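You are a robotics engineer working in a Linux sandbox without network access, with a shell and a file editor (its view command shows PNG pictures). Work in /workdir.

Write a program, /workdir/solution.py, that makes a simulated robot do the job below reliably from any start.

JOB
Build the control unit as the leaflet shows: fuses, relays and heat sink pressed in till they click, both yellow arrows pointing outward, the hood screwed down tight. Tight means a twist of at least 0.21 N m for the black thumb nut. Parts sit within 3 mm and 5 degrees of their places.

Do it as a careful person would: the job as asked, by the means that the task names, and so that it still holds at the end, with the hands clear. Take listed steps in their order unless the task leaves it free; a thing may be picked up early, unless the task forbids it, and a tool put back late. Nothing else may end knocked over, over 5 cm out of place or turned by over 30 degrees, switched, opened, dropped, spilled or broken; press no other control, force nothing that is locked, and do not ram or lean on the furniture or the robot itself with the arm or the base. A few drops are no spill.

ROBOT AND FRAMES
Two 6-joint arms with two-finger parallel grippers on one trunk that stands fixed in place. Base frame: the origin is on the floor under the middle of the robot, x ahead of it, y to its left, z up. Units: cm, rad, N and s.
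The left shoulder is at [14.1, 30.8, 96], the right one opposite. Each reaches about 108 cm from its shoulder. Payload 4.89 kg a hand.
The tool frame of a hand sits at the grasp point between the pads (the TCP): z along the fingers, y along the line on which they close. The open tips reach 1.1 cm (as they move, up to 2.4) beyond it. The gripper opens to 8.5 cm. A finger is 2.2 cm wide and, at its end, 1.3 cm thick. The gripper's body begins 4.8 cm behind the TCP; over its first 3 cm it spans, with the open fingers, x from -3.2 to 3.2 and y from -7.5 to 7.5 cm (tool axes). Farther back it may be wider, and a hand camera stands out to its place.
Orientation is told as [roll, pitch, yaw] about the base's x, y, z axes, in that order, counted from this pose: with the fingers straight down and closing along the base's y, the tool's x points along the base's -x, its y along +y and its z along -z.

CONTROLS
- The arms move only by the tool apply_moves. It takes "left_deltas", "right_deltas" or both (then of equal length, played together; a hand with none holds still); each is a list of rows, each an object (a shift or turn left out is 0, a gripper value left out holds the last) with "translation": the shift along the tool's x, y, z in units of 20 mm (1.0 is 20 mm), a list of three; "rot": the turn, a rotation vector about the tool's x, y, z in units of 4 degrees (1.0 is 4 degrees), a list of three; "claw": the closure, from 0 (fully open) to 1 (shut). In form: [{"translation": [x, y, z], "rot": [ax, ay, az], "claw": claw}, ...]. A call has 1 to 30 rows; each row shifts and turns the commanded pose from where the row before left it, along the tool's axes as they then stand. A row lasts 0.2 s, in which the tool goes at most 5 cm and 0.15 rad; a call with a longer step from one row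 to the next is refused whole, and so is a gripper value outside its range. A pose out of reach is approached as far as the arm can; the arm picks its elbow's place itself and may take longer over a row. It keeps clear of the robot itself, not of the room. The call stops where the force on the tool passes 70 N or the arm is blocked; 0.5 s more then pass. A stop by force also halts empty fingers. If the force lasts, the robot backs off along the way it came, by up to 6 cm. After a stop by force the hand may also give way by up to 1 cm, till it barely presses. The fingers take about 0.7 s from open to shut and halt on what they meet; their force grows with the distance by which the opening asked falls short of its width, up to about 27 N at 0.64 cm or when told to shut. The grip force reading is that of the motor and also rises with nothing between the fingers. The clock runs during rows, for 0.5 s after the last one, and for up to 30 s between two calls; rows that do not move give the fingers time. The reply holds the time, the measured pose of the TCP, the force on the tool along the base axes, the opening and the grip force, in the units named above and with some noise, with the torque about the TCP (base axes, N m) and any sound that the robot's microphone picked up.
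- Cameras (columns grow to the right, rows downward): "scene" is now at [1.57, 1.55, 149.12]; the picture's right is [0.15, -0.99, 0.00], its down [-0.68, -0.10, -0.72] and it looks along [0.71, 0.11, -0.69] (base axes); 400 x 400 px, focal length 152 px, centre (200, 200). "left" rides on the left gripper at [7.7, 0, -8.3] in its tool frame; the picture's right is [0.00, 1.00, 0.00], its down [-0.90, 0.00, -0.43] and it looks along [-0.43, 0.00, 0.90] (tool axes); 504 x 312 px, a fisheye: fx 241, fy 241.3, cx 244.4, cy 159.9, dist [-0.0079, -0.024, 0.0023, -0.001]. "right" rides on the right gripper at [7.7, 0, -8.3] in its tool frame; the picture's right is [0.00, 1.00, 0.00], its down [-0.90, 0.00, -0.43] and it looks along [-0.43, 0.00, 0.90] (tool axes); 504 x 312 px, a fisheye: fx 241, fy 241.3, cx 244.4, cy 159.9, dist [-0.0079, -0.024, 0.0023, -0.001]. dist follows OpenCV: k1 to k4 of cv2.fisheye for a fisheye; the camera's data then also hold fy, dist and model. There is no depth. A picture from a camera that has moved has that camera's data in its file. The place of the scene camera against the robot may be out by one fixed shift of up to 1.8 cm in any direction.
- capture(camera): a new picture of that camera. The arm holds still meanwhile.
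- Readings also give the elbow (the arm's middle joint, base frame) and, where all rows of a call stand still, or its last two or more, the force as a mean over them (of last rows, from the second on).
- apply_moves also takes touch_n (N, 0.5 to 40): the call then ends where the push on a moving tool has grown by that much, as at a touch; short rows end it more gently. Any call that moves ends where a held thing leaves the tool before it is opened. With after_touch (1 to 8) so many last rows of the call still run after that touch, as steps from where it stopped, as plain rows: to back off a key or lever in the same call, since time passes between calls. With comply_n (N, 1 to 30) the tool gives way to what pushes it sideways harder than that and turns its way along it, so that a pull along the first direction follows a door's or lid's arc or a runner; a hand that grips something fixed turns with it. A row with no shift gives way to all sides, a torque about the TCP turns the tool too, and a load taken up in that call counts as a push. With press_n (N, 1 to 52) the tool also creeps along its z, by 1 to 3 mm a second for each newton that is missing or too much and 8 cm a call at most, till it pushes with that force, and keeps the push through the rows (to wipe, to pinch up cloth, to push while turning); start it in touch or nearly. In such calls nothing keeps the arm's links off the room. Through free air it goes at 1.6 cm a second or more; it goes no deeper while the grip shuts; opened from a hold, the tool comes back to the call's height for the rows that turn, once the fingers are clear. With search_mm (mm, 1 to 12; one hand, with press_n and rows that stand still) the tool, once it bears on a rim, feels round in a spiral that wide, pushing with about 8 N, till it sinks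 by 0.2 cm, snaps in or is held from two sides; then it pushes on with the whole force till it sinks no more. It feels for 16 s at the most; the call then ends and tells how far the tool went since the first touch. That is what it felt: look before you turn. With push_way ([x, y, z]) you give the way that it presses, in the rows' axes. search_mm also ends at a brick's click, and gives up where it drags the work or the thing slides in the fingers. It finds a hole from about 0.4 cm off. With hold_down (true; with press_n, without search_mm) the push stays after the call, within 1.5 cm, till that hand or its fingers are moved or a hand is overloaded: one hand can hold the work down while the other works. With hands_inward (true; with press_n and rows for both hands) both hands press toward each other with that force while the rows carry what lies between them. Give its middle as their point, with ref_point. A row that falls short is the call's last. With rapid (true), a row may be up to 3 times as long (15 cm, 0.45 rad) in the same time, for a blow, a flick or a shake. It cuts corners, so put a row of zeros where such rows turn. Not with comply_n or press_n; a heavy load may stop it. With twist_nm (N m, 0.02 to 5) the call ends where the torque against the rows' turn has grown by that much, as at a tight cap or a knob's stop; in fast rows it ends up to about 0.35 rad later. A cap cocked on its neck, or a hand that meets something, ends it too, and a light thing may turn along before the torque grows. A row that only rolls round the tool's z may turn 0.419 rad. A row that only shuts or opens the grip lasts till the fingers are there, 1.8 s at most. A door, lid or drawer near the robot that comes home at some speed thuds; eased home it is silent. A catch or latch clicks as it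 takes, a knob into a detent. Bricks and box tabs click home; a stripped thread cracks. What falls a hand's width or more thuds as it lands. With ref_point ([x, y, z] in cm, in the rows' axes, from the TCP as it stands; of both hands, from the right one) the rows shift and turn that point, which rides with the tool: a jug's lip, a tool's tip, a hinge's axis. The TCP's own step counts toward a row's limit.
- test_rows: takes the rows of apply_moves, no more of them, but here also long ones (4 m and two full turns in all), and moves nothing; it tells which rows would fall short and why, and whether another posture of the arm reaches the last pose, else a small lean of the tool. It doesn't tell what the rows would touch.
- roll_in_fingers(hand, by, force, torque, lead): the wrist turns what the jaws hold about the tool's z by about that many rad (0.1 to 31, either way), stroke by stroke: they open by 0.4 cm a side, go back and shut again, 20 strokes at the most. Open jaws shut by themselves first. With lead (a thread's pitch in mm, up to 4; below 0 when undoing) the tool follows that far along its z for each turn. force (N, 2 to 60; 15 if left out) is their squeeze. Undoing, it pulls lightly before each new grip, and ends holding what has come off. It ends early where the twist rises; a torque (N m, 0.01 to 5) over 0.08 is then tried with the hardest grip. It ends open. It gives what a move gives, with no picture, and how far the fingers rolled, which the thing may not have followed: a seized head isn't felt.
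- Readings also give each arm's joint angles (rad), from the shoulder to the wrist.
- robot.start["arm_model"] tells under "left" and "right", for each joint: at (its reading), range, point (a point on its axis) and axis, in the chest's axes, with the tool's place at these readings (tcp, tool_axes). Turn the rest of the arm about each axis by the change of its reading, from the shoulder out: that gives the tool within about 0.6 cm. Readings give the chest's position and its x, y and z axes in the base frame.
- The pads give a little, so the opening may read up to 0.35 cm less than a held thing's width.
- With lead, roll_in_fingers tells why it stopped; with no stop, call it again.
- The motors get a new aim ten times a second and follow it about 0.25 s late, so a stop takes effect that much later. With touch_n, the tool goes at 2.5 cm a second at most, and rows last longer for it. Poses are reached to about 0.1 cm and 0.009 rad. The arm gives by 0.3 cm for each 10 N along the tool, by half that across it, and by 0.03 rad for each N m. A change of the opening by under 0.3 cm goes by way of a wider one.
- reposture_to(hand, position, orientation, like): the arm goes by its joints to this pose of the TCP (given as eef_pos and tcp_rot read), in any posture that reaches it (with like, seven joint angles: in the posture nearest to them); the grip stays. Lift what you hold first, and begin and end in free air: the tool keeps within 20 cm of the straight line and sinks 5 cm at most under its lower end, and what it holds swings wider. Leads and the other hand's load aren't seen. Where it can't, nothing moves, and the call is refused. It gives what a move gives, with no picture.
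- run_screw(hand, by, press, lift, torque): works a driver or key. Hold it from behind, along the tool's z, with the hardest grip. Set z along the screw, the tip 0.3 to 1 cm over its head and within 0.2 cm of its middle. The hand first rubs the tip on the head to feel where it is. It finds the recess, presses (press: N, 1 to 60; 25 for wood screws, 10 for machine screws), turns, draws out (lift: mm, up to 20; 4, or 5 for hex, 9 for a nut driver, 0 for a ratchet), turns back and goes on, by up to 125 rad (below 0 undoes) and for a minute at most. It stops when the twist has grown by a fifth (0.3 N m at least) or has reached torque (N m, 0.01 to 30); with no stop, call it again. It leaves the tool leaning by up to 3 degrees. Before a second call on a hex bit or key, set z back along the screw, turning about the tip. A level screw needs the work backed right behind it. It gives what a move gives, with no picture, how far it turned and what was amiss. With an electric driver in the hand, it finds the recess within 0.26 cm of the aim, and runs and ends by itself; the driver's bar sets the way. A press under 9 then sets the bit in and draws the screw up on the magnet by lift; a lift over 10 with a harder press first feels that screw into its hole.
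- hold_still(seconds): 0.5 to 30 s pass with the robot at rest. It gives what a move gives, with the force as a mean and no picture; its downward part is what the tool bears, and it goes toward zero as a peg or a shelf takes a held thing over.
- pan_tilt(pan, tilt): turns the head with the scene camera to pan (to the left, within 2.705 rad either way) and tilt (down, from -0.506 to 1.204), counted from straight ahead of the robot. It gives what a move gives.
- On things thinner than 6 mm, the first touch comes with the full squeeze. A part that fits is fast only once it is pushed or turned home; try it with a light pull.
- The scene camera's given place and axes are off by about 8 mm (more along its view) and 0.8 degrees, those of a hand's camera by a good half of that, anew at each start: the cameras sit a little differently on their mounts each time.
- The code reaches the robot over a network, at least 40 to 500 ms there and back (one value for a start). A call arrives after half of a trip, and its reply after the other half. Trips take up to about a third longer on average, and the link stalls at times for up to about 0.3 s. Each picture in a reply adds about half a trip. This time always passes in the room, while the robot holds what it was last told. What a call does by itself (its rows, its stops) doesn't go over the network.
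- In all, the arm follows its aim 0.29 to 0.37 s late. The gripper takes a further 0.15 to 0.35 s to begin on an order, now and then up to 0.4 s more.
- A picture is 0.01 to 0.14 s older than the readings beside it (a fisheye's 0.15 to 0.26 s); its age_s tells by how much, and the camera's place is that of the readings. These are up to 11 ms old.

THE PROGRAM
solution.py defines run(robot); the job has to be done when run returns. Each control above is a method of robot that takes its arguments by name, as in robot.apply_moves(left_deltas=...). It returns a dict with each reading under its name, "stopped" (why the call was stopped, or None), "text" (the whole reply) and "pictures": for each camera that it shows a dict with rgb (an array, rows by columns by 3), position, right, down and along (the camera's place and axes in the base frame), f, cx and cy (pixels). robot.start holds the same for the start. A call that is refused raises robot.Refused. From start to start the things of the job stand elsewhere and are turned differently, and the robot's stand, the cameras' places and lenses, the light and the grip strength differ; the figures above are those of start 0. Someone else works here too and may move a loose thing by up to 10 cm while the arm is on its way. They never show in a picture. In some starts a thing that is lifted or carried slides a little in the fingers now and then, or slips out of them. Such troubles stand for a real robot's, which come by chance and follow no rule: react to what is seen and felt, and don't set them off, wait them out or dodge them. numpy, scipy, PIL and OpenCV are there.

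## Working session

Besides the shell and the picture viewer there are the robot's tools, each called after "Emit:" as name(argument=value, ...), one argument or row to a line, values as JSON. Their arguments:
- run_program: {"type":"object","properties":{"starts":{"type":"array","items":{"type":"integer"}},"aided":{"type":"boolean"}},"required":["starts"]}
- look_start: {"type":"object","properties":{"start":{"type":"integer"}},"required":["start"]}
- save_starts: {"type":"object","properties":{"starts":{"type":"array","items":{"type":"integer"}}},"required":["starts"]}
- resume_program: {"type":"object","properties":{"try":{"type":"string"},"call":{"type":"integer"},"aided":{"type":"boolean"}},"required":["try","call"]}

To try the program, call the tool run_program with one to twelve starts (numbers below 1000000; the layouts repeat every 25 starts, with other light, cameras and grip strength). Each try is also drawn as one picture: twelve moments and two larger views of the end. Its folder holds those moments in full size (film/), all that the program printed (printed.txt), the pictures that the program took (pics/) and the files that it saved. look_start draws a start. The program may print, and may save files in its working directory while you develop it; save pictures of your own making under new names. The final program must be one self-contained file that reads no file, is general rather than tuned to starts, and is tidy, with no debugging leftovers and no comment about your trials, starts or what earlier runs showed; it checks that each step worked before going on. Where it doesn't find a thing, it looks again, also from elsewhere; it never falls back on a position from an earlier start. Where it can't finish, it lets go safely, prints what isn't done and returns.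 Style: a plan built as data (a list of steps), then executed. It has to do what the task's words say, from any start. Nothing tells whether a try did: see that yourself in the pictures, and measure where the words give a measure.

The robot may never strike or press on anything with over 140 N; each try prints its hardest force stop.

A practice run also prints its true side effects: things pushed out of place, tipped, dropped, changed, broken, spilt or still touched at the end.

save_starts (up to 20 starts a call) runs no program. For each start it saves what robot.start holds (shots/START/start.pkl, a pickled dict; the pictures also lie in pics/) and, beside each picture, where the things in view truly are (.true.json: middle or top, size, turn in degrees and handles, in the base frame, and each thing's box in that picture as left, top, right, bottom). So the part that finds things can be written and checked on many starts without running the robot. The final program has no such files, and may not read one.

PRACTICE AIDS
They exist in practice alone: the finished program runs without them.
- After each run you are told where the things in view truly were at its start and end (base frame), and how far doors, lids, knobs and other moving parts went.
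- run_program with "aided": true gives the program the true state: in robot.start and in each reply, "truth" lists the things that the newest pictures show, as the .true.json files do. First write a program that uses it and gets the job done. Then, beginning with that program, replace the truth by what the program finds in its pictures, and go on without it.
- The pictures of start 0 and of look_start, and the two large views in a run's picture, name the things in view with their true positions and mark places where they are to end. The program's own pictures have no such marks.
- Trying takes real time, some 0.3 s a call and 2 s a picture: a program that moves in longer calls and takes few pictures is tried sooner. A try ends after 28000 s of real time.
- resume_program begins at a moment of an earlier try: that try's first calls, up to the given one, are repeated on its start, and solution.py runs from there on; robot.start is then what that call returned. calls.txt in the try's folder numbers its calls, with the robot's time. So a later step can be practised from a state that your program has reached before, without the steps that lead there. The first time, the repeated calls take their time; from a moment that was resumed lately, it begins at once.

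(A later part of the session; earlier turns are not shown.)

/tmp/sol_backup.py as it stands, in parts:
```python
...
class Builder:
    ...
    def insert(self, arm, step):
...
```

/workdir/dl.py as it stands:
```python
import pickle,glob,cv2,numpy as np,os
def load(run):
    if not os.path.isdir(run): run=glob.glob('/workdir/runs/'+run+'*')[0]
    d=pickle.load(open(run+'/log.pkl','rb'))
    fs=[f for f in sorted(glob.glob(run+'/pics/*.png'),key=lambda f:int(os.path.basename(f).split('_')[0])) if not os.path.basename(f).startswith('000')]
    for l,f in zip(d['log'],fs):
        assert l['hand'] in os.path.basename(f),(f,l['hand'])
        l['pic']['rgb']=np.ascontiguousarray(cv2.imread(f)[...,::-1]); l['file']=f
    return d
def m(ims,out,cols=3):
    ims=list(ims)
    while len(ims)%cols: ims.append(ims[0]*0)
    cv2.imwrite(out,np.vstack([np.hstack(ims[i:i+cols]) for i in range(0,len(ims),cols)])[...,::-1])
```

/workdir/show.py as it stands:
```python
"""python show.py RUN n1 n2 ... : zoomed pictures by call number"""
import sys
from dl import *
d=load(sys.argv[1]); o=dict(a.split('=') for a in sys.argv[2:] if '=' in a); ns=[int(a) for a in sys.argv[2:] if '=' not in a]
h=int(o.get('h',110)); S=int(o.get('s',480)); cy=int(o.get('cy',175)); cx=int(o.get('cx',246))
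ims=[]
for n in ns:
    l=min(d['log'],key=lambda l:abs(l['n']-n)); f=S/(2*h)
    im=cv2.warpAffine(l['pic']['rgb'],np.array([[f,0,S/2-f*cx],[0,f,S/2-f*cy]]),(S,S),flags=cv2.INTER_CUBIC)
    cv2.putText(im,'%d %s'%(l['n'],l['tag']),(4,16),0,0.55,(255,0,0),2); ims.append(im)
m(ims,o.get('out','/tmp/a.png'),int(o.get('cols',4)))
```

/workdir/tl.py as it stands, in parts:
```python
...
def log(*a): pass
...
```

```bash
cd /workdir && ls; ls /tmp/*.png | head -40; cat > /tmp/mv.py <<'E'
import sys; sys.path.insert(0,'/workdir')
from tl import *
for run in sys.argv[1:]:
    d=pickle.load(open(glob.glob('/workdir/runs/'+run+'*')[0]+'/log.pkl','rb'))
    print('==',run)
    known=[]
    for l in d['log']:
        for t in l['truth'] or []:
            c=np.array(t['centre']); hand=np.array(l['last'][l['hand']+'_eef_pos'])
            if not any(n==t['name'] and np.linalg.norm(c-p)<0.8 for n,p in known):
                if np.linalg.norm(c-hand)>6 and l['n']>27: print(l['n'],l['tag'],t['name'],c,t['yaw'],t.get('tilt'),'earlier',[p for n,p in known if n==t['name'] and p[2]<79.5][:4])
                known.append((t['name'],c))
E
python /tmp/mv.py 010_start17 012_start17 012_start2 012_start5 012_start30 009_start2 009_start7 | cut -c1-220
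```

```text
ba0.py
build.py
dev.py
dl.py
eng0.py
exp1.py
lib0.py
lib1.py
m1.py
m2.py
m3.py
m4.py
m5.py
mont.py
pics
runs
shots
show.py
solution.py
src
start0
t1.py
t2.py
t3.py
t4.py
t5.py
t6.py
tab.py
tl.py
/tmp/a.png
/tmp/a1.png
/tmp/b.png
/tmp/c.png
/tmp/d.png
/tmp/e.png
== 010_start17
== 012_start17
61 trouble white spacer [73.6 20.9 75.3] 108.0 0 earlier [array([79.3, 64.2, 74.6]), array([80.3, 35.3, 74.6]), array([63.1, 29.7, 74.6]), array([92.9, 22.7, 74.6])]
== 012_start2
127 done spacer white spacer [ 72.  -31.5  75.3] 22.0 0 earlier [array([54.6, -8.8, 74.6]), array([ 92.7, -59.3,  74.6]), array([ 89.9, -44. ,  74.6]), array([ 86.2, -18.6,  74.6])]
148 searched board white spacer [ 74.  -45.7  75.3] -6.0 0 earlier [array([54.6, -8.8, 74.6]), array([ 92.7, -59.3,  74.6]), array([ 89.9, -44. ,  74.6]), array([ 86.2, -18.6,  74.6])]
== 012_start5
== 012_start30
53 done spacer white spacer [70.7 27.  75.3] 12.0 0 earlier [array([70.2,  3. , 74.6]), array([83.6, 47.4, 74.6]), array([84.8, 20.2, 74.6]), array([89.4, 30.4, 74.6])]
146 seat board leaflet [116.4  13.2  87.3] -91.0 0 earlier []
328 hover inlet mains inlet [79.9 -9.6 75.6] 91.0 0 earlier [array([ 90.2, -15.6,  75.6]), array([ 90.1, -15.8,  77.7])]
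357 close fan blue power relay [ 69.  -66.6  76.7] 180.0 0 earlier []
362 held fan black power relay [ 75.1 -66.6  76.7] 180.0 0 earlier []
== 009_start2
45 near leaflet leaflet [103.6  -7.2  87.3] -49.0 0 earlier []
== 009_start7
47 near plug-in relay leaflet [116.   18.1  87.3] -85.0 0 earlier []
76 near blue power relay white lane tray [ 81.2 -73.5  75. ] -90.0 0 earlier []
76 near blue power relay black power relay [ 93.4 -66.6  76.7] 180.0 0 earlier [array([ 75.1, -66.6,  76.7])]
```

```bash
cd /workdir && ls pics shots/0 runs/002_start1/pics runs/004_start1/pics | head -60; python show.py 009_start2 45 46 47 s=700 h=150 cols=2 cy=156
```

```text
pics:

runs/002_start1/pics:
000_left.json
000_left.png
000_right.json
000_right.png
000_scene.json
000_scene.png

runs/004_start1/pics:
000_left.json
000_left.png
000_right.json
000_right.png
000_scene.json
000_scene.png
004_left.json
004_left.png
006_left.json
006_left.png
008_left.json
008_left.png
011_left.json
011_left.png
013_left.json
013_left.png
015_left.json
015_left.png
018_left.json
018_left.png
020_left.json
020_left.png
022_left.json
022_left.png
024_left.json
024_left.png
027_left.json
027_left.png
029_left.json
029_left.png
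031_left.json
031_left.png

shots/0:
pics
start.pkl
```

View /tmp/a.png

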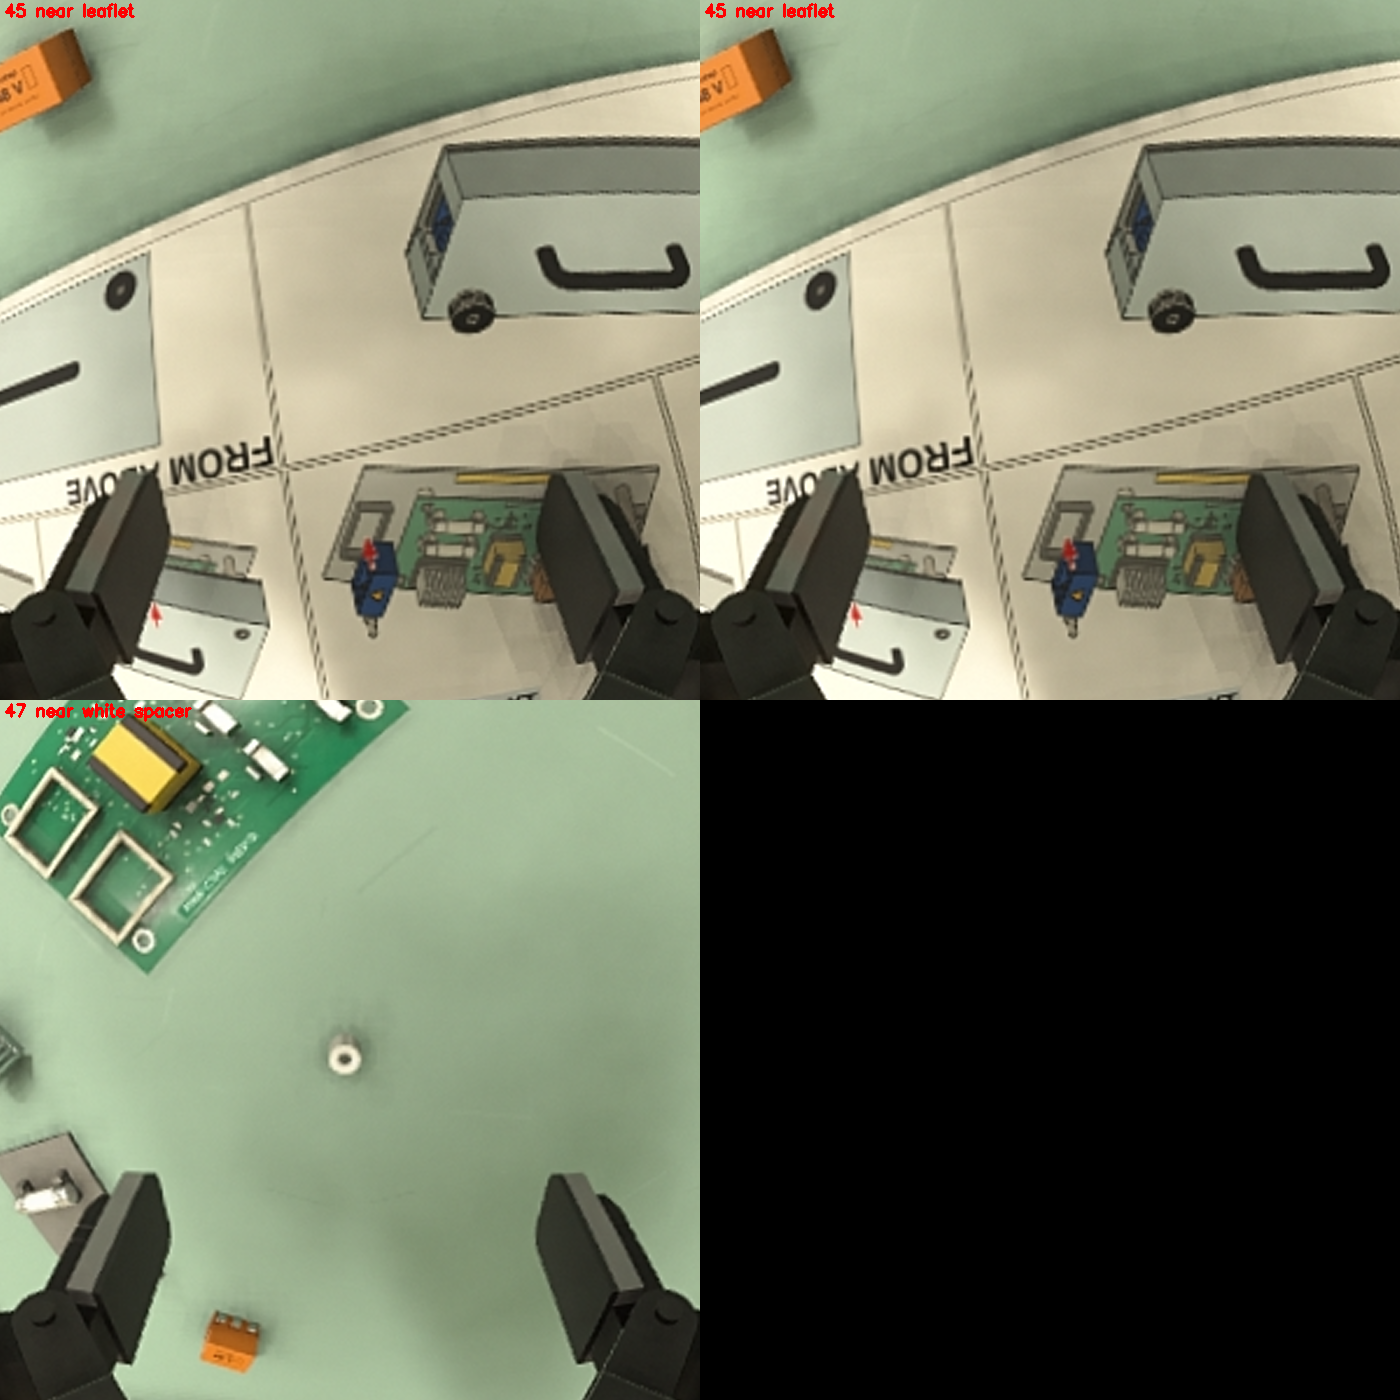

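```bash
cd /workdir && python - <<'E'
import glob,json,cv2,numpy as np
c=[]
for f in glob.glob('runs/00[4-8]*/pics/*left.json')+glob.glob('runs/00[4-8]*/pics/*right.json'):
    d=json.load(open(f)); 
    if d['along'][2]>-0.75: c.append((f,np.round(d['position']),np.round(d['along'],2)))
for x in sorted(c): print(x)
E
```

```text
('runs/004_start1/pics/004_left.json', array([86., 25., 98.]), array([ 0.97, -0.  , -0.25]))
('runs/004_start1/pics/006_left.json', array([ 98.,  40., 100.]), array([ 0.97,  0.01, -0.25]))
('runs/004_start1/pics/008_left.json', array([ 98.,  30., 100.]), array([ 0.97, -0.  , -0.25]))
('runs/004_start1/pics/011_left.json', array([ 98.,  20., 100.]), array([ 0.97,  0.01, -0.25]))
('runs/004_start1/pics/013_left.json', array([ 98.,  16., 100.]), array([ 0.97,  0.01, -0.25]))
('runs/004_start1/pics/015_left.json', array([96., 10., 92.]), array([ 0.97,  0.  , -0.25]))
('runs/004_start1/pics/018_left.json', array([96., 20., 93.]), array([ 0.97, -0.  , -0.26]))
('runs/004_start1/pics/020_left.json', array([96., 30., 92.]), array([ 0.97, -0.  , -0.25]))
('runs/004_start1/pics/022_left.json', array([96., 40., 92.]), array([ 0.97,  0.01, -0.25]))
('runs/004_start1/pics/024_left.json', array([94., 40., 85.]), array([ 0.97,  0.01, -0.25]))
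('runs/004_start1/pics/027_left.json', array([94., 30., 85.]), array([ 0.97, -0.  , -0.25]))
('runs/004_start1/pics/029_left.json', array([94., 20., 85.]), array([ 0.97,  0.  , -0.25]))
('runs/004_start1/pics/031_left.json', array([94., 10., 85.]), array([ 0.97, -0.  , -0.25]))
('runs/005_start1/pics/021_left.json', array([53., 21., 89.]), array([ 0.82, -0.  , -0.57]))
('runs/005_start1/pics/039_left.json', array([58., 29., 88.]), array([ 0.77, -0.  , -0.64]))
('runs/005_start1/pics/056_left.json', array([58., 13., 88.]), array([ 0.77,  0.  , -0.64]))
('runs/005_start1/pics/162_right.json', array([77., 10., 88.]), array([ 0.77,  0.01, -0.63]))
('runs/006_start6/pics/080_left.json', array([58., 45., 85.]), array([ 0.77,  0.  , -0.63]))
('runs/006_start6/pics/092_left.json', array([70., 57., 85.]), array([ 0.  , -0.77, -0.63]))
('runs/006_start6/pics/099_left.json', array([74., 40., 84.]), array([ 0.77, -0.01, -0.64]))
('runs/006_start6/pics/118_left.json', array([62., 59., 84.]), array([ 0.77, -0.  , -0.64]))
('runs/006_start6/pics/134_left.json', array([68., 52., 85.]), array([ 0.77, -0.  , -0.64]))
('runs/006_start6/pics/149_left.json', array([52., 25., 84.]), array([ 0.77,  0.  , -0.63]))
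('runs/006_start6/pics/156_left.json', array([76., 19., 87.]), array([ 0.64, -0.43, -0.64]))
('runs/006_start6/pics/174_left.json', array([65.,  0., 83.]), array([ 0.71, -0.41, -0.57]))
('runs/006_start6/pics/183_right.json', array([ 63., -32.,  86.]), array([ 0.52,  0.57, -0.63]))
('runs/006_start6/pics/188_right.json', array([ 62., -15.,  86.]), array([ 0.57, -0.52, -0.63]))
('runs/006_start6/pics/197_right.json', array([ 70., -26.,  94.]), array([ 0.74,  0.23, -0.64]))
('runs/006_start6/pics/199_right.json', array([ 93., -37.,  96.]), array([-0.21,  0.68, -0.7 ]))
('runs/006_start6/pics/202_right.json', array([83., -3., 96.]), array([ 0.21, -0.68, -0.7 ]))
('runs/008_start6/pics/011_left.json', array([58., 21., 90.]), array([ 0.74,  0.  , -0.68]))
('runs/008_start6/pics/039_left.json', array([67., 27., 85.]), array([ 0.77, -0.  , -0.63]))
('runs/008_start6/pics/049_left.json', array([70., 36., 83.]), array([ 0.58, -0.58, -0.57]))
('runs/008_start6/pics/059_left.json', array([59., 15., 85.]), array([ 0.77, -0.  , -0.63]))
('runs/008_start6/pics/069_left.json', array([81., 11., 85.]), array([-0.67,  0.25, -0.7 ]))
('runs/008_start6/pics/079_left.json', array([59., 30., 89.]), array([ 0.82,  0.  , -0.57]))
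('runs/008_start6/pics/084_left.json', array([70., 40., 91.]), array([-0.  , -0.71, -0.7 ]))
('runs/008_start6/pics/089_left.json', array([70., 20., 91.]), array([-0.  ,  0.72, -0.7 ]))
('runs/008_start6/pics/137_left.json', array([70., 38., 83.]), array([ 0.  ,  0.82, -0.57]))
('runs/008_start6/pics/151_left.json', array([70., 60., 82.]), array([-0.  , -0.87, -0.49]))
('runs/008_start6/pics/155_left.json', array([65.,  0., 80.]), array([ 0.79, -0.45, -0.41]))
('runs/008_start6/pics/167_right.json', array([61.,  6., 93.]), array([ 0.55,  0.46, -0.7 ]))
```

```bash
cd /workdir && python - <<'E'
import cv2,numpy as np
ims=[cv2.resize(cv2.imread('runs/004_start1/pics/%s_left.png'%n),None,fx=1.8,fy=1.8,interpolation=cv2.INTER_CUBIC) for n in ('004','018')]
cv2.imwrite('/tmp/a.png',np.vstack(ims))
E
```

```text
(no output)
```

View /tmp/a.png

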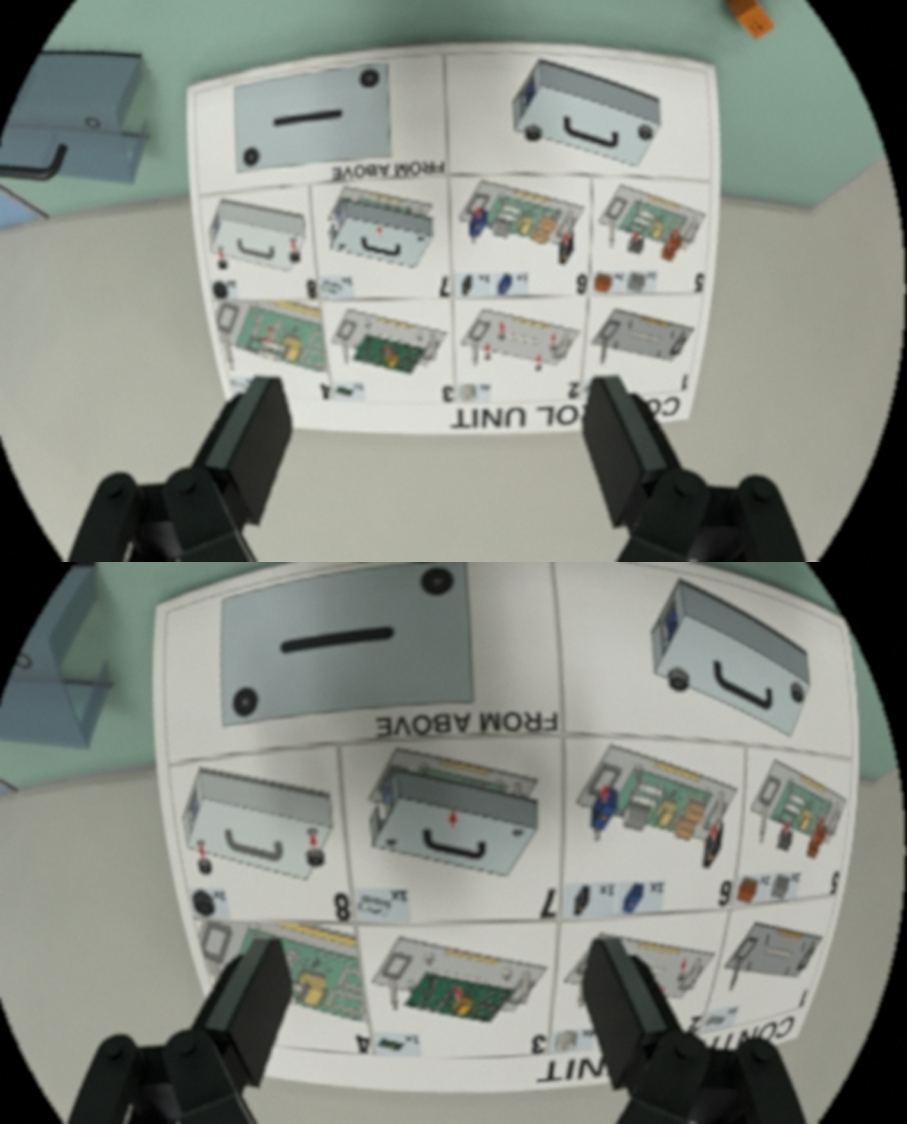

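```bash
cd /workdir && python - <<'E'
import cv2,numpy as np
fs=['runs/006_start6/pics/197_right.png','runs/006_start6/pics/199_right.png','runs/006_start6/pics/202_right.png','runs/008_start6/pics/167_right.png']
ims=[cv2.resize(cv2.imread(f)[20:280,70:430],None,fx=2.1,fy=2.1,interpolation=cv2.INTER_CUBIC) for f in fs]
cv2.imwrite('/tmp/a.png',np.vstack([np.hstack(ims[:2]),np.hstack(ims[2:])]))
E
```

```text
(no output)
```

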